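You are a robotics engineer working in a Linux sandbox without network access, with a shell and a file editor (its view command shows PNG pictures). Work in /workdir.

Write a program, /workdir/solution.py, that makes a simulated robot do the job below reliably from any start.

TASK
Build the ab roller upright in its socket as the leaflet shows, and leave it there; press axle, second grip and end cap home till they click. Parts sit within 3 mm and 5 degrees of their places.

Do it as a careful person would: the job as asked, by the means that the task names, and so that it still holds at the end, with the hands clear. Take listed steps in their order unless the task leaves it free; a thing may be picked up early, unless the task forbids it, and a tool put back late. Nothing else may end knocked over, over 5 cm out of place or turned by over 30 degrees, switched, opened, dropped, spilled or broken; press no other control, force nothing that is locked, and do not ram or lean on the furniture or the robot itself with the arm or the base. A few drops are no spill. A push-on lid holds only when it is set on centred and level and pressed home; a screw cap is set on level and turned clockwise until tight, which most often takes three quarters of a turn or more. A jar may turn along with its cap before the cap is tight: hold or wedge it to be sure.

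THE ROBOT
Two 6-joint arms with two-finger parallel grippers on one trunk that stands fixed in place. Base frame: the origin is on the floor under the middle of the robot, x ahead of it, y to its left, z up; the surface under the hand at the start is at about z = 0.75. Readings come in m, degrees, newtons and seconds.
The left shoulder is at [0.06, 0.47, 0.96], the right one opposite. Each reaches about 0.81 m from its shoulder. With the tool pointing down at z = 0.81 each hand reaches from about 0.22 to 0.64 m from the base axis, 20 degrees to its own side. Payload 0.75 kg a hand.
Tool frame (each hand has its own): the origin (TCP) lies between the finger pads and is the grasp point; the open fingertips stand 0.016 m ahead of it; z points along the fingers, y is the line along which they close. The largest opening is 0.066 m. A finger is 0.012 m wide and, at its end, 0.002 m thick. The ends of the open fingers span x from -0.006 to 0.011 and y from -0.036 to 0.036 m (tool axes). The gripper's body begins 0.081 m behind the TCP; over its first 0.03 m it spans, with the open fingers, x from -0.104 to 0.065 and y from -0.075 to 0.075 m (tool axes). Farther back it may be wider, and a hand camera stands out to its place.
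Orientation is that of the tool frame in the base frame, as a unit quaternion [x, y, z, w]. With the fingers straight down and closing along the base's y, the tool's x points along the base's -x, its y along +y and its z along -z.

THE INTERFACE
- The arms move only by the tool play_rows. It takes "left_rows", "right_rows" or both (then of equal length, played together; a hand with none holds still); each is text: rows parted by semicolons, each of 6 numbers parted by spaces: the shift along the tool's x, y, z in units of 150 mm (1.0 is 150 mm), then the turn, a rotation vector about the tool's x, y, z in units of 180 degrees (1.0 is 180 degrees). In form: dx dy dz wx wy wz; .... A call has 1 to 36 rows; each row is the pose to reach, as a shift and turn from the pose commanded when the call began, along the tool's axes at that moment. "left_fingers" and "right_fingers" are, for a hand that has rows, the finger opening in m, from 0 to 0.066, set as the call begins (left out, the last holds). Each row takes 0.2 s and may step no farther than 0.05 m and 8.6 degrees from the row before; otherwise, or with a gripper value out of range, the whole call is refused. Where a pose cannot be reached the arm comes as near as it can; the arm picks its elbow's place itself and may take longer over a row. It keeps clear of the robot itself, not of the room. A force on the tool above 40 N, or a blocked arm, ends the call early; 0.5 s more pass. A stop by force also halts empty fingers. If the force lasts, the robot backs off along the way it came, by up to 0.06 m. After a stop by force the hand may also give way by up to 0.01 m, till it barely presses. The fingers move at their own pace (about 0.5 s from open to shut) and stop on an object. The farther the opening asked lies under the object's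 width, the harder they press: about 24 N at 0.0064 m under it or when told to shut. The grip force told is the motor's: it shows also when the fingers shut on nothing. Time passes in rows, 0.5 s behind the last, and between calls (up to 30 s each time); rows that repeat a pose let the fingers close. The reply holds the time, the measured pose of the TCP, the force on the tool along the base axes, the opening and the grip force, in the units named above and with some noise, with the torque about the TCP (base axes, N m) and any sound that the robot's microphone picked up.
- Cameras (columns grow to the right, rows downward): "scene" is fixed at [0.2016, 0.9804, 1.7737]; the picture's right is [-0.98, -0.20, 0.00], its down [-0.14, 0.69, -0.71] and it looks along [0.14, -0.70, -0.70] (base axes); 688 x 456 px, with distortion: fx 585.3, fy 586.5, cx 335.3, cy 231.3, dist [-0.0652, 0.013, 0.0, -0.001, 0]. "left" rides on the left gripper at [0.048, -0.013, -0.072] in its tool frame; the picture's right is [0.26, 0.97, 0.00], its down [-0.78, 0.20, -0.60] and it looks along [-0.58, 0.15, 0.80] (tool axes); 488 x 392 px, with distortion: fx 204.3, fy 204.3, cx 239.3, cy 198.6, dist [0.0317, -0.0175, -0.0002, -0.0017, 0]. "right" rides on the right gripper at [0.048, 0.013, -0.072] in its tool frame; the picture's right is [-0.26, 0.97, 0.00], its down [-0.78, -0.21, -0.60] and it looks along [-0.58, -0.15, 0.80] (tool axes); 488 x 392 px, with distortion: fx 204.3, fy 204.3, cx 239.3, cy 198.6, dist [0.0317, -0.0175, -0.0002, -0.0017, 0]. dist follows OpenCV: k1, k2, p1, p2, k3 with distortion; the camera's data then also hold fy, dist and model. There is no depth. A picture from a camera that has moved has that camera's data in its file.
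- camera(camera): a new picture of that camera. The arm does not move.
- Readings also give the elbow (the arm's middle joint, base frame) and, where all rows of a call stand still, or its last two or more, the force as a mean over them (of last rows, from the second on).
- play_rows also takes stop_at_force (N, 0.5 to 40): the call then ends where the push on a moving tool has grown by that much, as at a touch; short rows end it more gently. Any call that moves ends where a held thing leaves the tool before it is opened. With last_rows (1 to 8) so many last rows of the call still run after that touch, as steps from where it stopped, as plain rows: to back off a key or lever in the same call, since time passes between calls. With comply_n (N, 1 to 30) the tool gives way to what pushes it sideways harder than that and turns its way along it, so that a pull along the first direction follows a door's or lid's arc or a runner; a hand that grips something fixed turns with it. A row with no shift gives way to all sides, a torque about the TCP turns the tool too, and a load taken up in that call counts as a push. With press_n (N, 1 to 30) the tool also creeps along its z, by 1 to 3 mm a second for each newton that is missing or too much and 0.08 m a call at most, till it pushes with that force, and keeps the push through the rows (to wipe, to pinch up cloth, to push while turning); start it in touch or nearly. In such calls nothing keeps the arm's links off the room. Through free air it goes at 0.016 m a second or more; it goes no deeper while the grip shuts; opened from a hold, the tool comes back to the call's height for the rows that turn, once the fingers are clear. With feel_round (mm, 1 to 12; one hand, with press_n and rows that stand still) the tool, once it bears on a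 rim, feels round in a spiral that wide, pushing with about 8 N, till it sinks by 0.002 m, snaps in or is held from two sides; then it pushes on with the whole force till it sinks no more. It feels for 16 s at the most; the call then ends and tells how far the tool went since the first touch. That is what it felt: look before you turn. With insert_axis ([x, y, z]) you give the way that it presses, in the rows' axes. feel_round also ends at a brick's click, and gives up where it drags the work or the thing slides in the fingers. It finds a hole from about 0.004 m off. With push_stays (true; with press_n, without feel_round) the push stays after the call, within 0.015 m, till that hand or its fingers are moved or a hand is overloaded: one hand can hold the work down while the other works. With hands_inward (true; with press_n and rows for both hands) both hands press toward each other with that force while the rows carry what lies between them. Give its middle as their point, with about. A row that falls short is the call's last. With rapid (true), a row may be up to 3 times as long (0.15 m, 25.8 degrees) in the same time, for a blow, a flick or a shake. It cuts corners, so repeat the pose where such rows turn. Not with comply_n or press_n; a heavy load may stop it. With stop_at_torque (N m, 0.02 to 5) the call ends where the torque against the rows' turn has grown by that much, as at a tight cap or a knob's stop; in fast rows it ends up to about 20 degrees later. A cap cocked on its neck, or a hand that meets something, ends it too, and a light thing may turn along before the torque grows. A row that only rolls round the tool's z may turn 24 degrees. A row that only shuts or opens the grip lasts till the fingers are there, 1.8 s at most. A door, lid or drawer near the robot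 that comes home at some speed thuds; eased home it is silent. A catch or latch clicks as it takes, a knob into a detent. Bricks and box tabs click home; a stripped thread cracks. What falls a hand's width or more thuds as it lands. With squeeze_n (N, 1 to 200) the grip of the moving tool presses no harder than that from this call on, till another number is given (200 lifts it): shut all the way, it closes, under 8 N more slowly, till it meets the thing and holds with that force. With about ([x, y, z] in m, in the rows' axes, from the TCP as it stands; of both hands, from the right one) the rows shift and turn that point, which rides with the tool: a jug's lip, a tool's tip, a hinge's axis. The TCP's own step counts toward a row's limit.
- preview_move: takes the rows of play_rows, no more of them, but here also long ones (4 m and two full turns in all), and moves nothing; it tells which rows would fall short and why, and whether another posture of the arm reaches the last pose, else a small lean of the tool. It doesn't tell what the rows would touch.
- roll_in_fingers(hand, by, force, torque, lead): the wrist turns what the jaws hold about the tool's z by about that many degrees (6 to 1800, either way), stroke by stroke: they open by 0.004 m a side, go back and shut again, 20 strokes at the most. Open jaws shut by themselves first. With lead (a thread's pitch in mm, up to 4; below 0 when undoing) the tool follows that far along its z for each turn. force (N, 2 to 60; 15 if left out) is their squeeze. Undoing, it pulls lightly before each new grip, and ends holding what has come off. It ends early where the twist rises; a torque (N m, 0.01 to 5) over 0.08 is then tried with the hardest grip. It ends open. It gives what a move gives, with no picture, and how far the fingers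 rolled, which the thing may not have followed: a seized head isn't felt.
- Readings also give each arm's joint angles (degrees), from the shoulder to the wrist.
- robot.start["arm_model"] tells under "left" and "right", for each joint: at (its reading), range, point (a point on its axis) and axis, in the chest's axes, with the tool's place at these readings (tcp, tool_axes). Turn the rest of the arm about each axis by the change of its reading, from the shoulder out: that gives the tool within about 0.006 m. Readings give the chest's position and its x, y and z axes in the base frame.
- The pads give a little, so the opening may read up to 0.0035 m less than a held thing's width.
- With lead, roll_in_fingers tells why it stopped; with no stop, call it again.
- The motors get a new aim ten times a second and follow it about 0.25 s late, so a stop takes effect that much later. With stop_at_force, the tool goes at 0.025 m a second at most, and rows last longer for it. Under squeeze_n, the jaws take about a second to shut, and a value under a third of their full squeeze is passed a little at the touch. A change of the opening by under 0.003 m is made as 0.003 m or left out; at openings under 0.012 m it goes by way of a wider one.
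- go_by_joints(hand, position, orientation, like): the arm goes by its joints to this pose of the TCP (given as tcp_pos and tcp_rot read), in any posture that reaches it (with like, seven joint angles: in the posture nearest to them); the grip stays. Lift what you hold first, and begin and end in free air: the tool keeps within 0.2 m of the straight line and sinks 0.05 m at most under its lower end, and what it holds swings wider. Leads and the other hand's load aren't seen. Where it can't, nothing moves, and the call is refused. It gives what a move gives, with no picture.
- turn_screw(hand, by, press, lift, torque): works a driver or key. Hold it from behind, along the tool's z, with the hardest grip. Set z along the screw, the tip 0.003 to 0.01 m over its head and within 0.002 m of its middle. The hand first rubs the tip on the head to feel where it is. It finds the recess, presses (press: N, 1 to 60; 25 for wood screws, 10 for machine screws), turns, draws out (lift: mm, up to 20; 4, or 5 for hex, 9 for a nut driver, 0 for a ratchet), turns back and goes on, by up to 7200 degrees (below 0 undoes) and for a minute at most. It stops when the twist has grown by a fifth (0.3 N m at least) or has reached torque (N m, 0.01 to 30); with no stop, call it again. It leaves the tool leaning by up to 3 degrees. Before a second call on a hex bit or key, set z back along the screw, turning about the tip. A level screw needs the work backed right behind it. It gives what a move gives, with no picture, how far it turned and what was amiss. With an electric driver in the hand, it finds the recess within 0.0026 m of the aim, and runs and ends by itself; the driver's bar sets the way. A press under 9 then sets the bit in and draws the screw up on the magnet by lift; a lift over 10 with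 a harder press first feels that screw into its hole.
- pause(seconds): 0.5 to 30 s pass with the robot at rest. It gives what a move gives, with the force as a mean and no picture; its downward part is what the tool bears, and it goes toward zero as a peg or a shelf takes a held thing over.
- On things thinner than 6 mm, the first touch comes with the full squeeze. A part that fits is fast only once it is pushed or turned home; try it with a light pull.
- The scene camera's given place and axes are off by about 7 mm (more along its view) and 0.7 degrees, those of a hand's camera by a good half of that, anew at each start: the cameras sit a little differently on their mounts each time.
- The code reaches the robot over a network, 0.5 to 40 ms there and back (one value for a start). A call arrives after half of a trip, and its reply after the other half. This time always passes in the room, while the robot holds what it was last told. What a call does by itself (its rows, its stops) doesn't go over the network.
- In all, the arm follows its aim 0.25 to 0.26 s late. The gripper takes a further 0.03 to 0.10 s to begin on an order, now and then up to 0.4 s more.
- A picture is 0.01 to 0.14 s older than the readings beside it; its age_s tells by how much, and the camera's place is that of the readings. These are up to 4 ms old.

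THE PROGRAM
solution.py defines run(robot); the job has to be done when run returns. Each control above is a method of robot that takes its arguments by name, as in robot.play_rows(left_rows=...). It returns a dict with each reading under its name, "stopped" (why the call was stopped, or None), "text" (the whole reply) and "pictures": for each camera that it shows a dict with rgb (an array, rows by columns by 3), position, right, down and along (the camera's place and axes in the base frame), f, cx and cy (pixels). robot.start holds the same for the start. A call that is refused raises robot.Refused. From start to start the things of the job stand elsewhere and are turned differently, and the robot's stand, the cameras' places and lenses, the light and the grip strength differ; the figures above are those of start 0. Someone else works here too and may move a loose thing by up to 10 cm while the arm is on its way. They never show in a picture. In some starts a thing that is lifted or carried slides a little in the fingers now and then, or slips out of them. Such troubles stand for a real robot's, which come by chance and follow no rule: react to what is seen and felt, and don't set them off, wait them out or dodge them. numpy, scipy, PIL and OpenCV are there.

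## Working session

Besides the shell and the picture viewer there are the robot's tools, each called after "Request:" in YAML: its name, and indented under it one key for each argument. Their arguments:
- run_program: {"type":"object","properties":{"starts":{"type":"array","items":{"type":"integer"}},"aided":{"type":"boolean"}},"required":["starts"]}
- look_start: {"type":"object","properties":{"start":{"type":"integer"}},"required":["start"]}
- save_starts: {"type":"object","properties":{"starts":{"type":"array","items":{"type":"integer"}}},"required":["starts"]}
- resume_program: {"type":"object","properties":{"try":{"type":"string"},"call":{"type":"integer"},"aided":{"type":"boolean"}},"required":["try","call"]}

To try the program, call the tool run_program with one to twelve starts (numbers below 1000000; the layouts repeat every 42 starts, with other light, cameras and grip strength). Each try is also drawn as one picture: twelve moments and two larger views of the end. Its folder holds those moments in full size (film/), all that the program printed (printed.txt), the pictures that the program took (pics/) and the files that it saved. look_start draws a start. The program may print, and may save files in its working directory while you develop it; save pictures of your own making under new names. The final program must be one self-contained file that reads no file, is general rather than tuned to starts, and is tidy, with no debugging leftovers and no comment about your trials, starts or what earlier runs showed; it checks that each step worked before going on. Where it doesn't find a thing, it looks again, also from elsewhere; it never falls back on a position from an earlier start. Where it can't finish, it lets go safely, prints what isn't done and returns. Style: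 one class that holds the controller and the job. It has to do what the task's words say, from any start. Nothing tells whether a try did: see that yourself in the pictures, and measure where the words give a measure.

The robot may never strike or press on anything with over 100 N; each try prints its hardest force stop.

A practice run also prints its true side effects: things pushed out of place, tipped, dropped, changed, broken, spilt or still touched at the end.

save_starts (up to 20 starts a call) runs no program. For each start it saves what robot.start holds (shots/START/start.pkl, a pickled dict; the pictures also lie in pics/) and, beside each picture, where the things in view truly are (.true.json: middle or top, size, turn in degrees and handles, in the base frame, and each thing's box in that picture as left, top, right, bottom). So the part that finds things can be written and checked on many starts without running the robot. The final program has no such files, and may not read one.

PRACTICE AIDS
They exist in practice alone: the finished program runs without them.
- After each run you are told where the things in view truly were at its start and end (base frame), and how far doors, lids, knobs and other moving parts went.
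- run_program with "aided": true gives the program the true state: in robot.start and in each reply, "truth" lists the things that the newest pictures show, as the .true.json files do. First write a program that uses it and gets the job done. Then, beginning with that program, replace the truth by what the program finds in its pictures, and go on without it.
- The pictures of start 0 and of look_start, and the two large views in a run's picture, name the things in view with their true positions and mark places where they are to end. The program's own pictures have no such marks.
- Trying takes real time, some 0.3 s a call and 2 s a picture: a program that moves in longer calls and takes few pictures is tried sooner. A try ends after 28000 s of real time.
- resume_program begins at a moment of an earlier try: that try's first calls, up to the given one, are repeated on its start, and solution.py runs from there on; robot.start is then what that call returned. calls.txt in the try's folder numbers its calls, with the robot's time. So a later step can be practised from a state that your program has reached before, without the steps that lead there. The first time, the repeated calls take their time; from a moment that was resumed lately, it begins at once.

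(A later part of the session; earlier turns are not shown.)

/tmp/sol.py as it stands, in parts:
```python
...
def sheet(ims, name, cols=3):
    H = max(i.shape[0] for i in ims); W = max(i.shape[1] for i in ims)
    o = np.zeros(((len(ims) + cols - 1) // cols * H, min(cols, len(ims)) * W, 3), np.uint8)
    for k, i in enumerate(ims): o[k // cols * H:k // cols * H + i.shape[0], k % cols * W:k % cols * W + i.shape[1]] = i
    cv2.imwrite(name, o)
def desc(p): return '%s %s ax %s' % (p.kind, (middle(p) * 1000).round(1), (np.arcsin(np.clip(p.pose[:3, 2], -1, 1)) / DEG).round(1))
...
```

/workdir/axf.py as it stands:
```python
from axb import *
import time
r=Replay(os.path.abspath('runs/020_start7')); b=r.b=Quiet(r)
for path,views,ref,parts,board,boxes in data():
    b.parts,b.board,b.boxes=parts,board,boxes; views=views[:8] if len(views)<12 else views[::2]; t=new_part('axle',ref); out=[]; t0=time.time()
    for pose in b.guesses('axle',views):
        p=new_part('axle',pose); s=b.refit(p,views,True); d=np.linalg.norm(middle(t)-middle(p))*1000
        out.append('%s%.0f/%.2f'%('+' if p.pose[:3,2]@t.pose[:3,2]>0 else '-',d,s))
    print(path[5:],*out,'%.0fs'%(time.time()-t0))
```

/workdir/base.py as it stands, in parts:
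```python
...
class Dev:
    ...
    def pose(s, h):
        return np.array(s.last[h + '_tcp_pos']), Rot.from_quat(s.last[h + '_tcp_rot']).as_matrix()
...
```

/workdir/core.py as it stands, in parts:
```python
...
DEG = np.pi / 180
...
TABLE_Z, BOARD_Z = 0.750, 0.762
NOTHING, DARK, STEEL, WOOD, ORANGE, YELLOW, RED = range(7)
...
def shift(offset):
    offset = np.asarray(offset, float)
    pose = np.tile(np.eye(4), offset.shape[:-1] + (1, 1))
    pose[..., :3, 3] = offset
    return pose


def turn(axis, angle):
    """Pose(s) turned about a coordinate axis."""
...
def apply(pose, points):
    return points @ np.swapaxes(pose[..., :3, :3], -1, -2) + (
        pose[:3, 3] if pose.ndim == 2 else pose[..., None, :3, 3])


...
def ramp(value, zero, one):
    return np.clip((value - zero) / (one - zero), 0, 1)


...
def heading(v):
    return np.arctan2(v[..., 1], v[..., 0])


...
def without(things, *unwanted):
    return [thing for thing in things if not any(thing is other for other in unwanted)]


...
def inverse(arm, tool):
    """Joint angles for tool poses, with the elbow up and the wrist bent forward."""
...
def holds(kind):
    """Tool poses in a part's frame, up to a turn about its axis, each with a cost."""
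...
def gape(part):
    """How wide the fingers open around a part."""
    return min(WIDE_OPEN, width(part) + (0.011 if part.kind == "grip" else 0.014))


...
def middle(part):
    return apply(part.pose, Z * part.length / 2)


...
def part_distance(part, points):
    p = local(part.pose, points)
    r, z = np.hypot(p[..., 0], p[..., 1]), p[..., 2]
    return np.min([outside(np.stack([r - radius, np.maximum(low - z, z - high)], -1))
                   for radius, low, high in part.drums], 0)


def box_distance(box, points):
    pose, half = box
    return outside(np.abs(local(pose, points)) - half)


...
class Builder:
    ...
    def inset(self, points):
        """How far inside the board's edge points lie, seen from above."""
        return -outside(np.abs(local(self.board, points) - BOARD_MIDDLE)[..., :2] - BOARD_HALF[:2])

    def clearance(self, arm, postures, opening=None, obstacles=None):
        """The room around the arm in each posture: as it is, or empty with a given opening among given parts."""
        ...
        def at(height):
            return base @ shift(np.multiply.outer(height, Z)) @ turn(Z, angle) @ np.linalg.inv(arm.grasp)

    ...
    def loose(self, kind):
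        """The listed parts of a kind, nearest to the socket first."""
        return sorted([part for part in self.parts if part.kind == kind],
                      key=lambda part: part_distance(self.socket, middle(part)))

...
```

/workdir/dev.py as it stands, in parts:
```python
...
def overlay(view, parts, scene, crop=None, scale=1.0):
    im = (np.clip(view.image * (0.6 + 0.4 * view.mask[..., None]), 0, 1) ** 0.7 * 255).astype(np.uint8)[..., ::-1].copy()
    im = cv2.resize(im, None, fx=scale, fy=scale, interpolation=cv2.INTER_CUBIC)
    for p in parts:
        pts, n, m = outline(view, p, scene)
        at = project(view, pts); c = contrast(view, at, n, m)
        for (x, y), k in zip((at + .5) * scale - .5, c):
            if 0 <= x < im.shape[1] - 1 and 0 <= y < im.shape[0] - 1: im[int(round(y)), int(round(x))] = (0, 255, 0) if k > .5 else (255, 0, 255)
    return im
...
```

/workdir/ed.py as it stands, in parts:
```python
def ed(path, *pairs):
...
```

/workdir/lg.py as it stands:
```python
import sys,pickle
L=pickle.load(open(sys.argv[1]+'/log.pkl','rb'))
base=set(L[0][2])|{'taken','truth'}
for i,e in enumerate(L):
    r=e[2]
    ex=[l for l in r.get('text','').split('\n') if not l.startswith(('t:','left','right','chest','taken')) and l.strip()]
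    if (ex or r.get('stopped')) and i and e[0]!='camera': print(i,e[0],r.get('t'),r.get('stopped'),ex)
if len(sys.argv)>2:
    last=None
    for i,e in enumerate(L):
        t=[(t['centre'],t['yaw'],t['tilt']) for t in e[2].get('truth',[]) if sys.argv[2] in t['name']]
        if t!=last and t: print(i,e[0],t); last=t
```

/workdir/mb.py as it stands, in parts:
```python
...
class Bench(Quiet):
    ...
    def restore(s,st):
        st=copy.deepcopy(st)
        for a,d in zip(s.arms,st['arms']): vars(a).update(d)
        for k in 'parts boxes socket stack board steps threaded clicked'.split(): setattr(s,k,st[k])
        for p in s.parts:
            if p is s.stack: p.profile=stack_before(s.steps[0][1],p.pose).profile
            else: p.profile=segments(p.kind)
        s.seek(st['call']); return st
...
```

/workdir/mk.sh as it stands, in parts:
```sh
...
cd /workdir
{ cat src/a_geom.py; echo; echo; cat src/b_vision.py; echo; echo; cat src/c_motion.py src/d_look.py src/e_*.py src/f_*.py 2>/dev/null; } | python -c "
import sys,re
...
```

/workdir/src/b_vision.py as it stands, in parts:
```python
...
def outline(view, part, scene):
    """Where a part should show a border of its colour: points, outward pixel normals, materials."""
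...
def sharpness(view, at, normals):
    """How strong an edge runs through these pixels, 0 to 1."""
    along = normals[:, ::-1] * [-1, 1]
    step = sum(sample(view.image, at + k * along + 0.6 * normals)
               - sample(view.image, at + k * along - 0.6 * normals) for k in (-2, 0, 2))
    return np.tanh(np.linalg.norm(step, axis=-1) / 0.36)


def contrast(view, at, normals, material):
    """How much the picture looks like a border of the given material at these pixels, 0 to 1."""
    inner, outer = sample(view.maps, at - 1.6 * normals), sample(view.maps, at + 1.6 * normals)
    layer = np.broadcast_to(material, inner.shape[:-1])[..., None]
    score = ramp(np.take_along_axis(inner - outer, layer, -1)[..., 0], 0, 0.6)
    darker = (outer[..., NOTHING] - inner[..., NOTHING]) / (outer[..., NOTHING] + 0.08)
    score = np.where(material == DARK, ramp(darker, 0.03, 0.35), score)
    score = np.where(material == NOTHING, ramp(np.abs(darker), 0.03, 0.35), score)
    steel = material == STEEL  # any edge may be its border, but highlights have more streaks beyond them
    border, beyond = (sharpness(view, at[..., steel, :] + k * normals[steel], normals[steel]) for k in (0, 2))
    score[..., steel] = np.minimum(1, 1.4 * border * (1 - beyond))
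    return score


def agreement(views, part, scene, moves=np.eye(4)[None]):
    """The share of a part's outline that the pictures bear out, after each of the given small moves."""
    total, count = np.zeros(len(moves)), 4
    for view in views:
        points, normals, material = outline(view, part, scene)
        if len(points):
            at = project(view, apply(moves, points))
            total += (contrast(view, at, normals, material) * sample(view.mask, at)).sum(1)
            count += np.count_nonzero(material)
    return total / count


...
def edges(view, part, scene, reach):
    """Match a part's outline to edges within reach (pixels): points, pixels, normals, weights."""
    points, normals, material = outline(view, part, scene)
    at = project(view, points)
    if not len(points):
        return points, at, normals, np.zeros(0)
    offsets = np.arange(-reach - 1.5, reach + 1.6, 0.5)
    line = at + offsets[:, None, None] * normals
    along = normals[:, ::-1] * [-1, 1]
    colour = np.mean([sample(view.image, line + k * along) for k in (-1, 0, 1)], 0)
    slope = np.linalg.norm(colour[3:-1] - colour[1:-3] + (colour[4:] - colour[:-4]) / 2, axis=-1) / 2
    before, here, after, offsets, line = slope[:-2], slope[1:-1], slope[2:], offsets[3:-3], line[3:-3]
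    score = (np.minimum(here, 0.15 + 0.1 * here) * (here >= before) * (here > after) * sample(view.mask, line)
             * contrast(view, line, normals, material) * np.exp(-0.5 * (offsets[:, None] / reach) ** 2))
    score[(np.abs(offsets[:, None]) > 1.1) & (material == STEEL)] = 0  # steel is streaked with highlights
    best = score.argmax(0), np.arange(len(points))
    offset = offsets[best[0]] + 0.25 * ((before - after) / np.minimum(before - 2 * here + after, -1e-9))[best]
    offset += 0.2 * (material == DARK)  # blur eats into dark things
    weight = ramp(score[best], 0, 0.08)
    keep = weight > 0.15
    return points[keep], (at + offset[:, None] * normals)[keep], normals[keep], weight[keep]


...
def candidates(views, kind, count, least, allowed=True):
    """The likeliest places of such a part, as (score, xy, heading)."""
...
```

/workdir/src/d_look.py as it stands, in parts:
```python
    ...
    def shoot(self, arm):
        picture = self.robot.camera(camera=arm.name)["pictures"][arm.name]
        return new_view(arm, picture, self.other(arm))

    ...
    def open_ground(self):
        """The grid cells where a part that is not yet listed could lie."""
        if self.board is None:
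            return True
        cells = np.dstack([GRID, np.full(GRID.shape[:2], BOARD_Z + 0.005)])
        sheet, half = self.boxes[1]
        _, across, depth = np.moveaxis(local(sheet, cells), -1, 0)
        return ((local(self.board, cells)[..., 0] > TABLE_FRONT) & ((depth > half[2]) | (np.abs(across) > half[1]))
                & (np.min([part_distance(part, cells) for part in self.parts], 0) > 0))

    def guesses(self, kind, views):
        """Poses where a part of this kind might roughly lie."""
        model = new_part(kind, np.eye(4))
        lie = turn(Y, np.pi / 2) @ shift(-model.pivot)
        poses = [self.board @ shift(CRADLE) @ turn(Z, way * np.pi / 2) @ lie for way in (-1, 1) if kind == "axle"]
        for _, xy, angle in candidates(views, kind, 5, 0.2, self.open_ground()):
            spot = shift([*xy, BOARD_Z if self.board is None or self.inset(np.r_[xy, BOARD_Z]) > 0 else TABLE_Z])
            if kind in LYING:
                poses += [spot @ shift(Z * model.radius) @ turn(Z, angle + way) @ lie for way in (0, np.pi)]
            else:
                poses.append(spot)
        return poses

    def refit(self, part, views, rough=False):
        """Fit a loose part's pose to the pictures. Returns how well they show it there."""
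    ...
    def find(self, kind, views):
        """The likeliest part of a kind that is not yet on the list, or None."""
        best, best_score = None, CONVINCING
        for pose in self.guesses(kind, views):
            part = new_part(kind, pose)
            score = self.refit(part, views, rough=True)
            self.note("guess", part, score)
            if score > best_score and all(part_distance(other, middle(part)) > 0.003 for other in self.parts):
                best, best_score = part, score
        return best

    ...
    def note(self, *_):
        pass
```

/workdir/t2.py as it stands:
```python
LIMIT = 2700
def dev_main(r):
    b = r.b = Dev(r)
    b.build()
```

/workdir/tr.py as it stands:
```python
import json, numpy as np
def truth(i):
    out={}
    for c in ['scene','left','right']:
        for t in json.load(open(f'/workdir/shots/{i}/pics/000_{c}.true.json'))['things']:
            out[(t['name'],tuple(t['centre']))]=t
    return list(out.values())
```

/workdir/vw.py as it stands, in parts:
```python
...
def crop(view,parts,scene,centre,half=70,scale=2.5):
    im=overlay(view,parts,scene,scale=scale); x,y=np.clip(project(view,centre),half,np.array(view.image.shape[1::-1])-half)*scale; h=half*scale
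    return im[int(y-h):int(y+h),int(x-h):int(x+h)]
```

```bash
cd /workdir && python - <<'E'
from ed import ed
ed('src/b_vision.py',
('    steel = material == STEEL','    return score\n\n\ndef agreement'),
'''    steel = material == STEEL  # it mirrors its surroundings, so any edge may be its border
    score[..., steel] = sharpness(view, at[..., steel, :], normals[steel])
    if middle(part)[2] < BOARD_Z + 0.03:  # on the table it is smooth beyond the border, but not beyond a highlight
        score[..., steel] *= 1.5 * (1 - sharpness(view, at[..., steel, :] + 2 * normals[steel], normals[steel]))
''',
'def contrast(view, at, normals, material):','def contrast(view, part, at, normals, material):',
'contrast(view, at, normals, material) * sample','contrast(view, part, at, normals, material) * sample',
'contrast(view, line, normals, material)','contrast(view, part, line, normals, material)')
ed('dev.py','contrast(view, at, n, m)','contrast(view, p, at, n, m)')
ed('src/d_look.py',
'''                & (np.min([part_distance(part, cells) for part in self.parts], 0) > 0))''',
'''                & (self.inset(cells) > -0.22) & (np.min([part_distance(part, cells) for part in self.parts], 0) > 0))''',
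'''            self.note("guess", part, score)
''','''            if self.board is not None:  # far from the board it is more likely to be something else
                score -= 0.2 * ramp(self.inset(middle(part)), -0.04, -0.2)
            self.note("guess", part, score)
''',
'candidates(views, kind, 5, 0.2','candidates(views, kind, 4, 0.2')
E
./mk.sh dev.py t2.py; python axf.py; cat dry.py | head -60
```

```text
1592 final.py
020_start7 +1/0.60 -1/0.52 -10/0.36 +9/0.43 -45/0.30 +36/0.31 -34/0.32 +37/0.36 -68/0.32 +68/0.33 15s
020_start7 +1/0.68 -3/0.50 -14/0.43 +6/0.47 -41/0.37 +40/0.34 -27/0.40 +30/0.37 -356/0.25 +367/0.32 9s
020_start9 +2/0.67 -2/0.52 -10/0.42 +10/0.46 -38/0.37 +37/0.36 -34/0.38 +33/0.43 -67/0.36 +69/0.28 17s
020_start10 +1/0.65 -1/0.52 -12/0.47 +14/0.46 -37/0.39 +33/0.38 -39/0.41 +38/0.42 -71/0.43 +71/0.42 16s
020_start11 +0/0.60 -1/0.53 -10/0.37 +13/0.39 -26/0.39 +27/0.38 -34/0.34 +36/0.33 -601/0.35 +600/0.37 10s
020_start13 +2/0.63 -3/0.51 -12/0.39 +11/0.39 -41/0.34 +45/0.37 -36/0.38 +26/0.35 -74/0.30 +77/0.31 13s
020_start14 +1/0.69 -1/0.53 -7/0.43 +10/0.48 -41/0.36 +37/0.37 -35/0.32 +36/0.32 -78/0.30 +77/0.32 15s
020_start21 +2/0.72 -3/0.44 -10/0.36 +11/0.39 -45/0.33 +44/0.30 -612/0.33 +609/0.36 -35/0.30 +32/0.32 10s
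019_start1 +0/0.79 -0/0.59 -5/0.44 +4/0.49 -33/0.32 +33/0.36 -42/0.33 +40/0.30 -61/0.32 +60/0.37 13s
019_start4 +1/0.71 -1/0.58 -5/0.42 +6/0.49 -42/0.31 +36/0.36 -39/0.29 +38/0.34 -71/0.30 +76/0.25 13s
019_start8 +2/0.71 -2/0.52 -11/0.38 +5/0.45 -34/0.33 +31/0.32 -39/0.33 +38/0.33 -71/0.27 +70/0.31 15s
019_start12 +1/0.71 -1/0.51 -607/0.31 +608/0.33 -14/0.35 +12/0.39 -33/0.30 +32/0.31 -572/0.35 +574/0.37 11s
018_start16 +1/0.70 -1/0.51 -11/0.40 +6/0.52 -33/0.41 +39/0.38 -34/0.39 +34/0.42 -70/0.37 +69/0.38 14s
"""python dry.py starts... : geometric dry run with perfect perception"""
import sys,os,pickle,time,traceback
from replay import load,Refused
from tr import truth
g=load(); globals().update({k:v for k,v in g.items() if not k.startswith('__')})
KIND={'hand guard':'guard','roller wheel':'wheel','wheel spacer':'spacer','roller axle':'axle','bare roller grip':'grip','grip end cap':'cap'}
def true_part(t):
    k=KIND[t['name']]; p=new_part(k,np.eye(4)); R=Rotation.from_euler('ZX',[t['yaw'],t['tilt']],degrees=True).as_matrix()
    p.pose=pose_of(t['centre'],R)@turn(X,np.pi*(k=='axle'))@turn(Z,np.pi/4*(k=='wheel'))@shift(-Z*p.length/2); return p
class Fake:
    Refused=Refused
    def __init__(s,i): s.start=pickle.load(open(f'/workdir/shots/{i}/start.pkl','rb')); s.r=dict(s.start,pictures={}); s.C={}; s.log=[]; s.t=0; s.i=i
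    def put(s,h):
        a=Record(side=SIDES[h],shoulder=SHOULDER*[1,SIDES[h],1]); s.log.append(0)
        s.r=dict(s.r,**{h+'_tcp_pos':s.C[h][:3,3].tolist(),h+'_joint angles':np.insert(inverse(a,s.C[h])*joint_signs(a)/DEG,2,0).tolist()}); return s.r
    def go_by_joints(s,hand,position,orientation,like): s.C[hand]=pose_of(position,Rotation.from_quat(orientation).as_matrix()); return s.put(hand)
    def play_rows(s,**kw):
        h='left' if 'left_rows' in kw else 'right'; rows=kw[h+'_rows'].split(';'); x=np.array(rows[-1].split(),float); s.t+=.55+.2*len(rows)
        A=np.array([[0]*6]+[r.split() for r in rows],float); R=Rotation.from_rotvec(A[:,3:]*np.pi)
        assert np.linalg.norm(np.diff(A[:,:3],axis=0),axis=1).max()*.15<.0495 and (R[:-1].inv()*R[1:]).magnitude().max()<8.5*DEG
        if h+'_fingers' in kw: s.r=dict(s.r,**{h+'_opening':kw[h+'_fingers'] or s.w})
        s.C[h]=s.C[h]@pose_of(x[:3]*.15,Rotation.from_rotvec(x[3:]*np.pi).as_matrix()); return s.put(h)
    def pause(s,seconds): s.t+=seconds; return s.r
g['MOST_MISHAPS']=2; g['print']=(lambda *a:0) if len(sys.argv)>2 else print
g['sag_and_play']=lambda a,q:(np.zeros(6),np.zeros(6))
class Dry(Dev):
    quiet=True
    def note(s,tag,*a):
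        if tag=='pick': s.story.append('%s:%s%.0f/%.1f'%(a[0].kind[:2],a[1].name[0].upper(),a[3],a[2]))
        if tag=='detour': s.story.append('>(%.0f)'%a[1] if a[3] else '>none')
        if tag=='watch' and a[1]>.27: s.story.append('w%.0f'%(a[1]*100))
        if tag=='noway': s.story.append(' '.join(map(fmt,a)).replace('\n',''))
        if tag=='trouble': s.story.append('!'+str(a[0]))
        if not s.quiet and tag not in('show','press','hover','lower','shut'): Dev.note(s,tag,*a)
    def survey(s):
        s.surveyed=True; T=truth(s.robot.i); N={t['name']:t for t in T}
        s.board=shift([*N['capped roller grip']['centre'][:2],BOARD_Z])@turn(Z,(N['ab roller board']['yaw']+90)*DEG)
        s.socket=new_part('socket',shift(s.board[:3,3])); s.stack=stack_before(0,s.socket.pose)
        s.parts=[s.socket,s.stack]+[true_part(t) for t in T if t['name'] in KIND]
        for k in set(KIND.values()):
            if len(s.loose(k))<[a for a,_ in STEPS].count(k): raise SystemError('truth lacks '+k)
        l=N.get('ab roller leaflet'); foot=shift([*l['centre'][:2],TABLE_Z])@turn(Z,(l['yaw']+90)*DEG)@shift(-X*.0965) if l else s.board@shift([.21+max(0,local(s.board,middle(s.loose('grip')[0]))[0]-.14),0,-.012])
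        s.boxes=[PLATFORM,(foot@turn(Y,-LEAFLET_SLOPE)@shift(LEAFLET_HALF*[1,0,-1]),LEAFLET_HALF)]+[(s.board@shift(a),np.array(h)) for a,h in FIXTURES]
        for a in s.arms:
            v=new_view(a,s.robot.start['pictures'][a.name],s.other(a)); a.lens,a.window=v.lens,v.mask
    def shoot(s,arm): return Record()
    def take_stock(s,v): pass
    def refit(s,part,*a,**k): s.robot.w=width(part); return 1
    def measure(s,arm): return s.stack.pose
    def seat_gap(s,part,seat): part.pose=s.stack.pose@shift(Z*seat); s.robot.w=0; return 0
    def press(s,arm,*a): s.clicked|=(not arm.load) or not os.environ.get('TOP')
if __name__=='__main__':
    A=list(map(int,sys.argv[1:])); Dry.quiet=len(A)>1
    for i in A:
        r=Fake(i); b=Dry(r); b.story=[]; t=time.time()
        try: b.build(); e='ok' if not b.steps else 'LEFT'
        except Exception as x:
            e='FAIL '+repr(x)
            if len(A)==1: traceback.print_exc()
        print(i,e,'%ds cpu%d'%(r.t,time.time()-t),' '.join(b.story),flush=True)
```

```bash
cd /workdir && sed -i 's/def measure(s,arm): return/def measure(s,arm,*a): return/; s/^    def seat_gap/    def went_on(s,arm): return True\n    def seat_gap/' dry.py && sed -i "s/if tag=='watch' and a\[1\]>.27: s.story.append('w%.0f'%(a\[1\]\*100))/if tag=='watch' and (a[1]>.29 or abs(a[3])<.65): s.story.append('w%.0f,%.1f'%(a[1]*100,abs(a[3])))/" dry.py && (python dry.py 21 10 15 17 > st/a.txt & python dry.py 18 19 20 22 > st/b.txt; wait; cat st/a.txt st/b.txt); free -m
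```

```text
21 ok 684s cpu13 ax:R70/0.4 gu:L35/0.4 >none wh:R40/0.6 sp:L40/2.3 wh:L40/0.4 gu:R40/0.8 >(8) gr:R90/7.5 gr:R70/0.5 ca:L40/1.0
10 ok 754s cpu23 ax:R70/0.4 gu:R35/0.6 >(inf) gr:L70/2.8 >(inf) sp:L30/0.2 wh:R40/0.6 sp:R30/0.7 wh:L40/0.5 gu:L35/0.4 gr:L70/0.4 ca:R30/0.3
15 ok 697s cpu14 ax:R70/0.5 w29,0.7 gu:L35/0.4 wh:L40/0.7 sp:R40/3.6 wh:R40/0.6 gu:R35/0.4 gr:R70/2.1 ca:R30/0.4
17 ok 682s cpu15 ax:R70/0.4 gu:R35/0.4 >(inf) sp:L30/0.2 wh:L40/0.6 sp:L30/0.4 wh:R40/0.4 gu:L40/0.8 gr:R70/1.6 ca:L40/1.1
18 ok 705s cpu14 ax:R70/0.4 gu:R35/1.5 >(inf) sp:R30/0.7 wh:L40/1.2 sp:R30/0.4 wh:R40/0.5 gu:R35/0.4 gr:R70/2.5 w33,0.8 ca:R30/0.4
19 ok 786s cpu22 ax:R70/0.5 w25,0.6 gu:L35/0.5 >(6) gr:L100/3.0 >(inf) sp:L35/1.2 wh:R40/0.6 sp:R30/0.4 wh:L40/0.7 gu:L35/0.4 gr:L70/0.4 ca:R30/0.4
20 ok 726s cpu18 ax:R70/0.4 gu:L35/0.5 >(inf) gr:L70/2.3 >(inf) sp:L30/0.3 wh:L40/0.6 sp:L30/0.3 wh:R40/0.4 gu:R40/2.0 gr:L70/0.4 ca:R40/1.4
22 ok 708s cpu20 ax:R70/0.4 gu:R35/0.6 >(inf) sp:L35/0.7 wh:L40/0.6 sp:L30/0.4 w17,0.6 wh:R40/0.5 gu:L35/0.4 gr:L80/2.9 ca:R30/0.4
               total        used        free      shared  buff/cache   available
Mem:            3984         380        3251          13         585        3604
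Swap:              0           0           0
```

Request:
run_program:
  starts: [21,10,15,17,18,19,20,22]
  aided: true

```text
start 21: the program ran to its end; ended at 1073 s after 445 calls; force stops 0; side effects: none; picture: runs/021_start21/film.png
truly, at the start (base frame, m): hand guard middle [0.516, 0.102, 0.768], turned 4.0 degrees; roller wheel middle [0.444, 0.369, 0.776], turned -129.0 degrees; wheel spacer middle [0.412, 0.111, 0.77], turned -60.0 degrees; roller wheel middle [0.488, -0.247, 0.776], turned 101.0 degrees; hand guard middle [0.442, -0.093, 0.768], turned -118.0 degrees; roller axle middle [0.356, 0.02, 0.78], turned -172.0 degrees; bare roller grip middle [0.661, -0.058, 0.766], turned -140.0 degrees; grip end cap middle [0.359, -0.174, 0.769], turned 113.0 degrees; capped roller grip middle [0.466, 0.031, 0.812], turned -82.0 degrees; ab roller board middle [0.446, 0.028, 0.773], turned -82.0 degrees
truly, at the end (base frame, m): hand guard middle [0.466, 0.031, 0.868], turned 31.0 degrees; roller wheel middle [0.444, 0.369, 0.776], turned -129.0 degrees; wheel spacer middle [0.412, 0.111, 0.77], turned -60.0 degrees; roller wheel middle [0.488, -0.247, 0.776], turned 101.0 degrees; hand guard middle [0.423, -0.046, 0.768], turned -117.0 degrees; roller axle middle [0.466, 0.031, 0.911], turned -2.0 degrees; bare roller grip middle [0.661, -0.058, 0.766], turned -140.0 degrees; grip end cap middle [0.359, -0.174, 0.769], turned 113.0 degrees

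start 10: the program ran to its end; ended at 1105 s after 498 calls; force stops 0; side effects: none; picture: runs/021_start10/film.png
truly, at the start (base frame, m): hand guard middle [0.369, 0.122, 0.768], turned -155.0 degrees; roller wheel middle [0.335, 0.265, 0.776], turned 121.0 degrees; wheel spacer middle [0.423, 0.036, 0.77], turned -105.0 degrees; roller wheel middle [0.49, -0.331, 0.776], turned 102.0 degrees; hand guard middle [0.394, -0.14, 0.768], turned 1.0 degrees; roller axle middle [0.311, -0.047, 0.78], turned -172.0 degrees; bare roller grip middle [0.544, -0.013, 0.776], turned -81.0 degrees; grip end cap middle [0.323, -0.19, 0.769], turned 136.0 degrees; capped roller grip middle [0.421, -0.036, 0.812], turned -82.0 degrees; ab roller board middle [0.401, -0.038, 0.773], turned -82.0 degrees
truly, at the end (base frame, m): hand guard middle [0.421, -0.036, 0.952], turned 134.0 degrees; roller wheel middle [0.421, -0.035, 0.932], turned 38.0 degrees; wheel spacer middle [0.421, -0.036, 0.91], turned 153.0 degrees; roller wheel middle [0.421, -0.036, 0.888], turned -155.0 degrees; hand guard middle [0.421, -0.036, 0.868], turned -71.0 degrees; bare roller grip middle [0.421, -0.036, 1.008], turned 52.0 degrees; grip end cap middle [0.421, -0.036, 1.053], turned 33.0 degrees

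start 15: the program ran to its end; ended at 1147 s after 512 calls; force stops 0; side effects: none; picture: runs/021_start15/film.png
truly, at the start (base frame, m): hand guard middle [0.405, 0.036, 0.768], turned -82.0 degrees; roller wheel middle [0.303, 0.213, 0.776], turned -163.0 degrees; wheel spacer middle [0.316, -0.152, 0.77], turned -142.0 degrees; roller wheel middle [0.498, -0.364, 0.776], turned -80.0 degrees; hand guard middle [0.376, -0.229, 0.768], turned -96.0 degrees; roller axle middle [0.259, -0.085, 0.78], turned -172.0 degrees; bare roller grip middle [0.57, -0.049, 0.766], turned 24.0 degrees; grip end cap middle [0.291, -0.225, 0.769], turned -55.0 degrees; capped roller grip middle [0.369, -0.075, 0.812], turned -82.0 degrees; ab roller board middle [0.349, -0.078, 0.773], turned -82.0 degrees
truly, at the end (base frame, m): hand guard middle [0.369, -0.075, 0.952], turned -34.0 degrees; roller wheel middle [0.369, -0.075, 0.888], turned -62.0 degrees; wheel spacer middle [0.369, -0.075, 0.91], turned -152.0 degrees; roller wheel middle [0.369, -0.076, 0.932], turned 34.0 degrees; hand guard middle [0.37, -0.075, 0.868], turned 7.0 degrees; bare roller grip middle [0.369, -0.075, 1.008], turned 87.0 degrees; grip end cap middle [0.369, -0.075, 1.053], turned -150.0 degrees

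start 17: the program ran to its end; ended at 1079 s after 482 calls; force stops 0; side effects: none; picture: runs/021_start17/film.png
truly, at the start (base frame, m): hand guard middle [0.467, 0.145, 0.768], turned -82.0 degrees; roller wheel middle [0.407, 0.362, 0.776], turned 73.0 degrees; wheel spacer middle [0.368, 0.068, 0.77], turned -172.0 degrees; roller wheel middle [0.562, -0.277, 0.776], turned 98.0 degrees; hand guard middle [0.442, -0.055, 0.768], turned 2.0 degrees; roller axle middle [0.321, 0.024, 0.78], turned -172.0 degrees; bare roller grip middle [0.597, -0.146, 0.766], turned 17.0 degrees; grip end cap middle [0.339, -0.184, 0.769], turned -6.0 degrees; capped roller grip middle [0.431, 0.034, 0.812], turned -82.0 degrees; ab roller board middle [0.412, 0.032, 0.773], turned -82.0 degrees
truly, at the end (base frame, m): hand guard middle [0.431, 0.035, 0.952], turned -5.0 degrees; roller wheel middle [0.431, 0.035, 0.888], turned 109.0 degrees; roller wheel middle [0.431, 0.035, 0.932], turned 51.0 degrees; hand guard middle [0.432, 0.034, 0.868], turned -19.0 degrees; bare roller grip middle [0.431, 0.035, 1.008], turned 142.0 degrees; grip end cap middle [0.431, 0.035, 1.053], turned 13.0 degrees

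start 18: the program ran to its end; ended at 1091 s after 492 calls; force stops 0; side effects: none; picture: runs/021_start18/film.png
truly, at the start (base frame, m): hand guard middle [0.509, -0.09, 0.768], turned -97.0 degrees; roller wheel middle [0.489, 0.087, 0.776], turned 58.0 degrees; wheel spacer middle [0.415, -0.111, 0.77], turned -131.0 degrees; roller wheel middle [0.458, -0.391, 0.776], turned -112.0 degrees; hand guard middle [0.43, -0.187, 0.768], turned 68.0 degrees; roller axle middle [0.344, -0.04, 0.78], turned 171.0 degrees; bare roller grip middle [0.575, -0.109, 0.775], turned -65.0 degrees; grip end cap middle [0.285, -0.262, 0.769], turned 48.0 degrees; capped roller grip middle [0.453, -0.061, 0.812], turned -99.0 degrees; ab roller board middle [0.433, -0.058, 0.773], turned -99.0 degrees
truly, at the end (base frame, m): hand guard middle [0.453, -0.061, 0.868], turned 173.0 degrees; roller wheel middle [0.452, -0.061, 0.888], turned 128.0 degrees; wheel spacer middle [0.453, -0.062, 0.91], turned -23.0 degrees; roller wheel middle [0.452, -0.062, 0.932], turned 44.0 degrees; hand guard middle [0.452, -0.062, 0.952], turned -15.0 degrees; bare roller grip middle [0.453, -0.061, 1.008], turned -140.0 degrees; grip end cap middle [0.453, -0.061, 1.053], turned -48.0 degrees

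start 19: the program ran to its end; ended at 1236 s after 547 calls; force stops 0; side effects: none; picture: runs/021_start19/film.png
truly, at the start (base frame, m): hand guard middle [0.383, 0.104, 0.768], turned 123.0 degrees; roller wheel middle [0.267, 0.297, 0.776], turned -120.0 degrees; wheel spacer middle [0.305, -0.02, 0.77], turned 120.0 degrees; roller wheel middle [0.483, -0.344, 0.776], turned 119.0 degrees; hand guard middle [0.225, 0.131, 0.768], turned 6.0 degrees; roller axle middle [0.247, -0.039, 0.78], turned -173.0 degrees; bare roller grip middle [0.459, -0.032, 0.778], turned 93.0 degrees; grip end cap middle [0.328, -0.263, 0.769], turned 114.0 degrees; capped roller grip middle [0.358, -0.031, 0.812], turned -83.0 degrees; ab roller board middle [0.338, -0.034, 0.773], turned -83.0 degrees; ab roller leaflet middle [0.656, 0.015, 0.883], turned -88.0 degrees
truly, at the end (base frame, m): hand guard middle [0.358, -0.031, 0.868], turned -171.0 degrees; roller wheel middle [0.358, -0.031, 0.932], turned -57.0 degrees; wheel spacer middle [0.359, -0.032, 0.91], turned -47.0 degrees; roller wheel middle [0.358, -0.032, 0.888], turned 81.0 degrees; hand guard middle [0.358, -0.031, 0.952], turned 125.0 degrees; bare roller grip middle [0.358, -0.031, 1.008], turned 12.0 degrees; grip end cap middle [0.358, -0.031, 1.053], turned 46.0 degrees

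start 20: the program ran to its end; ended at 1249 s after 502 calls; force stops 0; side effects: none; picture: runs/021_start20/film.png
truly, at the start (base frame, m): hand guard middle [0.488, 0.121, 0.768], turned -80.0 degrees; roller wheel middle [0.358, 0.272, 0.776], turned -16.0 degrees; wheel spacer middle [0.419, 0.096, 0.77], turned 36.0 degrees; roller wheel middle [0.531, -0.266, 0.776], turned 108.0 degrees; hand guard middle [0.456, -0.07, 0.768], turned -2.0 degrees; roller axle middle [0.331, 0.027, 0.78], turned -175.0 degrees; bare roller grip middle [0.55, 0.041, 0.778], turned -93.0 degrees; grip end cap middle [0.509, -0.132, 0.769], turned 121.0 degrees; capped roller grip middle [0.442, 0.032, 0.812], turned -85.0 degrees; ab roller board middle [0.422, 0.03, 0.773], turned -85.0 degrees
truly, at the end (base frame, m): hand guard middle [0.442, 0.031, 0.868], turned -26.0 degrees; roller wheel middle [0.358, 0.272, 0.776], turned -16.0 degrees; wheel spacer middle [0.419, 0.096, 0.77], turned 36.0 degrees; roller wheel middle [0.531, -0.266, 0.776], turned 108.0 degrees; roller axle middle [0.442, 0.032, 0.911], turned 95.0 degrees; bare roller grip middle [0.55, 0.041, 0.778], turned -93.0 degrees; grip end cap middle [0.509, -0.132, 0.769], turned 121.0 degrees

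start 22: the program ran to its end; ended at 1096 s after 505 calls; force stops 0; side effects: none; picture: runs/021_start22/film.png
truly, at the start (base frame, m): hand guard middle [0.35, 0.114, 0.768], turned 88.0 degrees; roller wheel middle [0.391, 0.264, 0.776], turned -147.0 degrees; wheel spacer middle [0.361, 0.011, 0.77], turned -21.0 degrees; roller wheel middle [0.466, -0.323, 0.776], turned 159.0 degrees; hand guard middle [0.37, -0.152, 0.768], turned 2.0 degrees; roller axle middle [0.303, -0.022, 0.78], turned -177.0 degrees; bare roller grip middle [0.545, 0.037, 0.779], turned -87.0 degrees; grip end cap middle [0.441, -0.163, 0.769], turned -142.0 degrees; capped roller grip middle [0.414, -0.02, 0.812], turned -87.0 degrees; ab roller board middle [0.394, -0.022, 0.773], turned -87.0 degrees
truly, at the end (base frame, m): hand guard middle [0.413, -0.02, 0.952], turned 167.0 degrees; roller wheel middle [0.413, -0.02, 0.888], turned -38.0 degrees; wheel spacer middle [0.414, -0.02, 0.91], turned -92.0 degrees; roller wheel middle [0.414, -0.02, 0.932], turned 141.0 degrees; hand guard middle [0.413, -0.021, 0.868], turned -111.0 degrees; bare roller grip middle [0.413, -0.02, 1.008], turned 66.0 degrees; grip end cap middle [0.413, -0.02, 1.053], turned 97.0 degrees
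```

```bash
cd /workdir; python sm.py runs/021* | cut -c1-600; python ev.py runs/021* | cut -c1-200
```

```text
021_start10 #79 ax:R70/0.4 15N* =5.5(0.73) #131 gu:R35/0.5 =0.2(0.78) >gr #194 gr:L70/2.8 >sp #211 sp:L30/0.2 #229 wh:R40/0.6 =-0.7(0.90) #273 sp:R30/0.4 =0.1(0.74) #315 wh:L40/0.5 =-0.0(0.93) #361 gu:L35/0.4 =-0.0(0.77) #406 gr:L70/0.4 18N* =0.2(0.88) #455 ca:R30/0.4 15N* =0.1(0.89) |The roller is built and stands in its socket. |real 1453 cpu 106 mem 471
021_start15 #81 ax:R70/0.5 12N* =6.5(0.70) #130 gu:L35/0.5 
   !!#134 the guard is not where it was
   #158 gu:R35/0.7 =0.1(0.79) #227 wh:L40/0.6 =0.2(0.87) #277 sp:R40/3.4 =0.2(0.74) #323 wh:R40/0.6 slid#340[3, 0, 4, 0, 1, 0] =0.2(0.93) #371 gu:L35/0.4 =-0.0(0.71) #412 gr:R70/2.3 15N* =-0.2(0.90) #463 ca:R30/0.4 21N* =-0.7(0.89) |The roller is built and stands in its socket. |real 1412 cpu 110 mem 458
021_start17 #77 ax:R70/0.4 18N* =1.1(0.74) #125 gu:R35/0.4 =0.5(0.80) >sp #180 sp:L30/0.2 #198 wh:L40/0.6 =-0.3(0.88) #247 sp:L30/0.4 =0.2(0.69) #285 wh:R40/0.4 =0.3(0.91) #337 gu:L40/0.8 =-0.1(0.81) #385 gr:R70/1.7 24N* =0.0(0.88) #434 ca:L40/1.2 15N* =-0.3(0.85) |The roller is built and stands in its socket. |real 1404 cpu 98 mem 457
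021_start18 #78 ax:R70/0.4 21N* =0.2(0.65) #139 gu:R35/1.7 =-0.1(0.72) >sp #204 sp:R30/0.7 #223 wh:L40/1.0 =-0.1(0.89) #267 sp:R30/0.4 =0.1(0.77) #308 wh:R40/0.5 =0.1(0.87) #348 gu:R35/0.4 =0.4(0.74) #395 gr:R70/2.6 24N* =-0.3(0.80) #450 ca:R30/0.4 15N* =-0.2(0.88) |The roller is built and stands in its socket. |real 1397 cpu 98 mem 471
021_start19 #78 ax:R70/0.5 21N =1.2(0.64) PUSH 21N* =0.2(0.72) #159 gu:L35/0.5 =0.2(0.80) >gr #221 gr:L90/2.7 >sp #238 sp:L35/0.9 #261 wh:R40/0.6 slid#278[6, 0, 8, 0, 0, 0] =0.3(0.87) #307 sp:R30/0.4 =0.1(0.70) #350 wh:L40/0.7 =0.0(0.89) #403 gu:L35/0.4 =-0.0(0.75) #452 gr:L70/0.4 21N* =-0.4(0.91) #500 ca:R30/0.4 24N* =-0.2(0.85) |The roller is built and stands in its socket. |real 1533 cpu 99 mem 504
021_start20 #79 ax:R70/0.4 18N* =0.9(0.64) #124 gu:L35/0.5 =-0.1(0.75) >gr #180 gr:L70/2.3 
   !!#185 the grip lies the other way round
   >gr #208 gr:L70/2.4 
   !!#213 the grip lies the other way round
   >gr #237 gr:L100/1.9 
   !!#240 the grip lies the other way round
   >gr #263 gr:L70/2.4 
   !!#268 the grip lies the other way round
   >gr #292 gr:L70/2.3 
   !!#297 the grip lies the other way round
   >gr #321 gr:L70/2.3 
   !!#326 the grip lies the other way round
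   >gr #350 gr:L70/2.3 
   !!#355 the grip lies the other way round
   >gr #379 gr:L70/2.3 
   !!#384 the grip lies the other way round
   >gr #408 gr:L70/2.3 
   !!#413 the grip lies the other way round
   >gr #437 gr:L70/2.3 
   !!#442 the grip lies the other way round
   >gr #466 gr:L70/2.3 
   !!#471 the grip lies the other way round
   >gr #494 gr:L100/2.5 
   !!#497 the left arm cannot move straight on
   |Not done. Still to be fitted: wheel, spacer, wheel, guard, grip, cap |real 1346 cpu 196 mem 455
021_start21 #80 ax:R70/0.5 slid#113[-5, 0, 2, 0, -1, 0] 15N* =5.5(0.71) #135 gu:L35/0.4 =0.8(0.78) >gr-none 
   !!#199 the grip cannot be got at
   >gr-none 
   !!#221 the grip cannot be got at
   >gr-none 
   !!#243 the grip cannot be got at
   >gr-none 
   !!#265 the grip cannot be got at
   >gr-none 
   !!#287 the grip cannot be got at
   >gr-none 
   !!#309 the grip cannot be got at
   >gr-none 
   !!#331 the grip cannot be got at
   >gr-none 
   !!#353 the grip cannot be got at
   >gr-none 
   !!#375 the grip cannot be got at
   >gr-none 
   !!#397 the grip cannot be got at
   >gr-none 
   !!#419 the grip cannot be got at
   >gr-none 
   !!#441 the grip cannot be got at
   |Not done. Still to be fitted: wheel, spacer, wheel, guard, grip, cap |real 1218 cpu 178 mem 456
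021_start22 #78 ax:R70/0.4 15N* =6.0(0.79) #131 gu:R35/0.6 =-0.2(0.76) >sp #191 sp:L35/0.7 #215 wh:L40/0.6 =0.1(0.88) #269 sp:L30/0.4 =0.2(0.71) #311 wh:R40/0.5 =-0.1(0.88) #354 gu:L35/0.4 =0.1(0.79) #401 gr:L70/3.6 21N* =-1.2(0.88) #453 ca:R30/0.4 15N* =-0.2(0.87) |The roller is built and stands in its socket. |real 1378 cpu 101 mem 486
021_start10
021_start15
   #131 t378 hand guard [[0.405, 0.036, 0.768]]->[0.415, 0.09, 0.768] az1.00
021_start17
021_start18
021_start19
   #180 t492 grip end cap [[0.328, -0.263, 0.769]]->[0.284, -0.328, 0.769] az1.00
021_start20
021_start21
   #59 t179 hand guard [[0.442, -0.093, 0.768]]->[0.423, -0.046, 0.768] az1.00
021_start22
```

```bash
cd /workdir && grep -E '^grip|pick grip|hover grip' runs/021_start20/dev.txt | head -12 | cut -c1-200; python lg.py runs/021_start20 'bare' | tail -3; cat > hv.py <<'E'
from mb import *
b=Bench(sys.argv[1]); ims=[]
for st in [s for s in b.S if s['what']=='pick' and s['call'] in map(int,sys.argv[2:])]:
    st=b.restore(st); arm=b.arms[st['arm']=='right']; p=st['part']
    for k in range(2):
        try: v=b.shoot(arm)
        except End: break
        s=b.refit(p,[v],k==0); pose=p.pose; ims.append(crop(v,[p],b.parts,middle(p),100,2)); print(desc(p),'%.2f'%s,end=' | ')
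        p.pose=pose@shift(Z*p.length)@turn(X,np.pi); s=b.refit(p,[v],True); ims.append(crop(v,[p],b.parts,middle(p),100,2)); print(desc(p),'%.2f'%s); p.pose=pose
sheet(ims,'v/a.jpg',4)
E
python hv.py runs/021_start20 180 237
```

```text
grip [550.2  39.6 778.4] ax [83.4 -2.9  5.9] 0.88 -3
grip [548.6  39.2 777.1] ax [-85.9   4.   -0.8] 0.89 -3
#180 pick grip [548.6  39.2 777.1] ax [-85.9   4.   -0.8] left 2.27 70 [-37.83  57.54  54.13 -11.22  38.15 -31.01]
  [o013] #183 hover grip [547.3  40.1 779.5] ax [-86.6   3.4  -0.6] 0.9452 [-1.39  1.21  2.33  0.    0.2   0.6 ]
grip [548.8  39.  777.7] ax [-86.9   3.   -0.6] 0.93 -2
#208 pick grip [548.8  39.  777.7] ax [-86.9   3.   -0.6] left 2.383 70 [-37.96  57.49  54.09 -10.43  38.21 -32.65]
  [o014] #211 hover grip [547.5  40.  779.6] ax [-86.6   3.4  -0.3] 0.9453 [-1.2   0.9   1.74  0.02  0.36 -0.42]
grip [552.6  40.2 773. ] ax [79.3 -4.7  9.6] 0.79 -2
#237 pick grip [552.6  40.2 773. ] ax [79.3 -4.7  9.6] left 1.915 100 [-38.08  60.61  48.75  -9.85  43.15 -27.81]
grip [548.5  38.7 778.2] ax [-86.7   3.2  -0.4] 0.88 10
#263 pick grip [548.5  38.7 778.2] ax [-86.7   3.2  -0.4] left 2.385 70 [-37.12  56.71  56.45 -15.95  35.65 -28.24]
  [o015] #266 hover grip [547.4  39.9 779.6] ax [-86.6   3.4  -0.5] 0.946 [-1.09  1.17  1.47 -0.   -0.08 -0.16]
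116 play_rows 354.8 None ['heard: snap']
0 start [([0.55, 0.041, 0.778], -93.0, 90)]
grip [547.3  40.1 779.5] ax [-86.6   3.4  -0.6] 0.95 | grip [552.6  40.7 782.8] ax [83.  -5.  -4.9] 0.88
grip [547.2  39.9 779.4] ax [-86.6   3.4  -0.6] 0.80 | grip [553.6  40.3 781.8] ax [84.2 -4.7 -3.3] 0.91
grip [552.1  39.6 779.2] ax [86.4 -3.2  1.7] 0.89 | grip [547.1  40.  779.5] ax [-86.6   3.4  -0.6] 0.94
grip [552.1  39.6 779.2] ax [86.4 -3.2  1.7] 0.00 | grip [552.1  39.6 779.2] ax [-86.4   3.2  -1.7] 0.00
```

View /workdir/v/a.jpg

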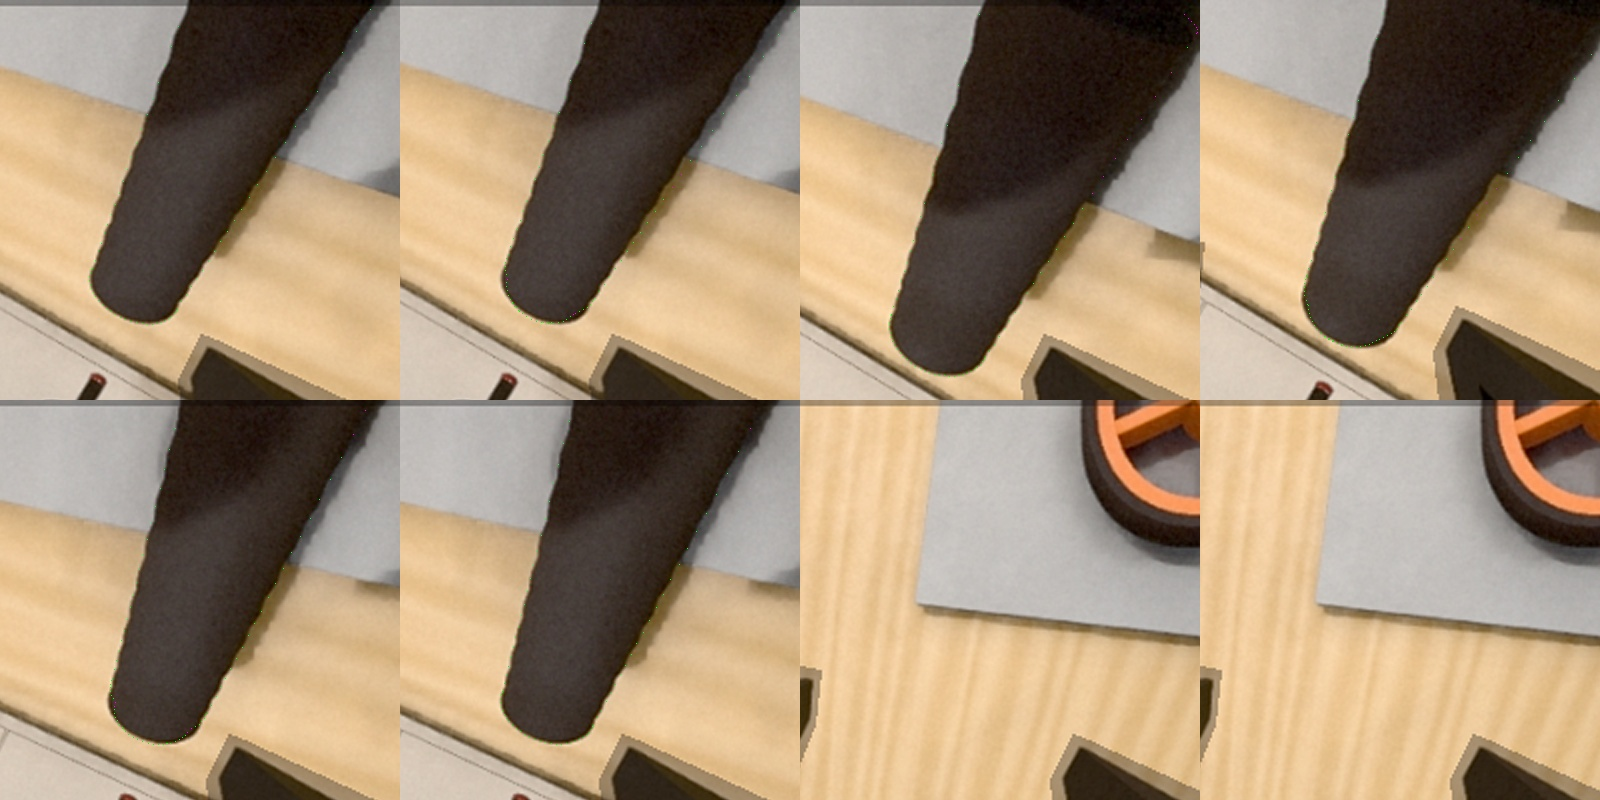

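```bash
cd /workdir && grep -A3 '#494 pick' runs/021_start20/dev.txt | cut -c1-200; grep -E '^grip|detour' runs/021_start21/dev.txt | head -8 | cut -c1-150; cat > g21.py <<'E'
from mb import *
b=Bench('runs/021_start21'); st=[s for s in b.S if s['what']=='look'][1]; b.restore(st)
p=b.loose('grip')[0]; print(desc(p)); sheet_,half=b.boxes[1]; print('sheet',sheet_[:3,3]*1000,heading(sheet_[:3,0])/DEG,'gap ends',box_distance(b.boxes[1],apply(p.pose,np.outer([0,.086,.097],Z)))*1000)
print([ (t['centre'],t['yaw']) for j in b.shots for t in b.L[j][2]['truth'] if 'leaflet' in t['name']][:1])
for arm in b.arms:
  rows=[]
  for hold,cost in holds('grip'):
    angles=heading(-p.pose[2,:3])+np.arange(-75,76,3)*DEG; tools=p.pose@turn(Z,angles)@hold; q=inverse(arm,tools)
    ok=(q[:,2]>20*DEG)&(q[:,4]>10*DEG)
    if not ok.any(): continue
    room=b.clearance(arm,q[ok],gape(p),without(b.parts,p))
    for qq,r,a in zip(q[ok],room,np.arange(-75,76,3)[ok]):
        if r>-0.002: rows.append((qq[1]/DEG,r*1000,a,np.arccos(-hold[2,2])/DEG,cost,*(qq/DEG)))
  for r in sorted(rows)[:14]: print(arm.name,np.round(r,1))
V=[b.shoot(b.arms[k>3]) for k in range(8)]
sheet([crop(v,[p],b.parts,middle(p),80,2.5) for v in V if len(outline(v,p,b.parts)[0])>20],'v/a.jpg',4)
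E
python g21.py
```

```text
#494 pick grip [549.4  37.9 776.8] ax [87.2 -1.3  2.5] left 2.508 100 [-36.04  61.94  46.13 -19.55  47.32 -26.39]
  [o023] #497 hover grip [553.3  40.7 783.3] ax [81.5 -5.3 -6.6] 0.7844 [ 4.54  1.4   3.47  0.22  9.13 -4.09]
Mishap: the left arm cannot move straight on.
#497 trouble the left arm cannot move straight on
grip [663.6 -50.  766.1] ax [ 40.7 -49.3   0.2] 0.97 -58
grip [663.4 -48.8 764.4] ax [ 40.7 -49.3  -0.2] 0.95 130
#199 detour grip [663.4 -48.8 764.4] ax [ 40.7 -49.3  -0.2] inf inf None
grip [663.4 -48.8 764.3] ax [ 40.9 -49.1  -0.6] 0.98 131
#221 detour grip [663.4 -48.8 764.3] ax [ 40.9 -49.1  -0.6] inf inf None
grip [663.1 -49.1 764.5] ax [ 40.6 -49.4  -0.2] 0.94 130
#243 detour grip [663.1 -49.1 764.5] ax [ 40.6 -49.4  -0.2] inf inf None
grip [663.1 -48.9 764.5] ax [ 41.2 -48.8  -1. ] 0.97 131
grip [663.4 -48.8 764.4] ax [ 40.7 -49.3  -0.2]
sheet [792.8   79.65 865.4 ] 3.999999999999999 gap ends [73.24 24.07 17.88]
[([0.788, 0.07, 0.883], -87.0)]
right [67.3 -1.7 48.  90.   1.6 32.3 67.3 44.7 17.6 21.2 68. ]
right [  68.5    0.1   45.    90.     1.6   33.    68.5   40.4   12.3   26.8 -106.3]
right [68.9  2.7 45.  90.   1.6 32.4 68.9 39.8 13.  27.3 72.7]
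right [ 70.5   0.6  42.  100.    1.7  36.2  70.5  35.3 -12.9  32.4  97.7]
right [  70.9    3.    42.    90.     1.6   33.1   70.9   34.     9.3   33.7 -103.3]
right [71.3  6.2 42.  90.   1.6 32.6 71.3 33.2  9.9 34.2 75.8]
right [  72.1    1.1   45.    80.     1.4   29.5   72.1   33.4   31.8   35.7 -124.9]
right [73.2  1.1 45.  80.   1.4 28.9 73.2 31.4 31.6 36.8 55.2]
right [ 74.2   5.1  39.  100.    1.7  36.2  74.2  26.4 -10.9  40.5  95. ]
right [ 74.4  -1.2  39.   90.    1.4  36.1  74.4  25.9   4.6  40.9 -96.9]
right [ 74.4   1.8  39.  100.    1.7  36.8  74.4  26.  -11.4  40.7 -84.2]
right [74.8 -0.2 39.  90.   1.4 35.5 74.8 25.2  5.1 41.3 82.3]
right [  75.1    6.2   39.    90.     1.6   33.2   75.1   24.1    7.1   42.3 -101. ]
right [75.8  8.8 39.  90.   1.6 32.7 75.8 22.7  7.6 43.1 78.3]
```

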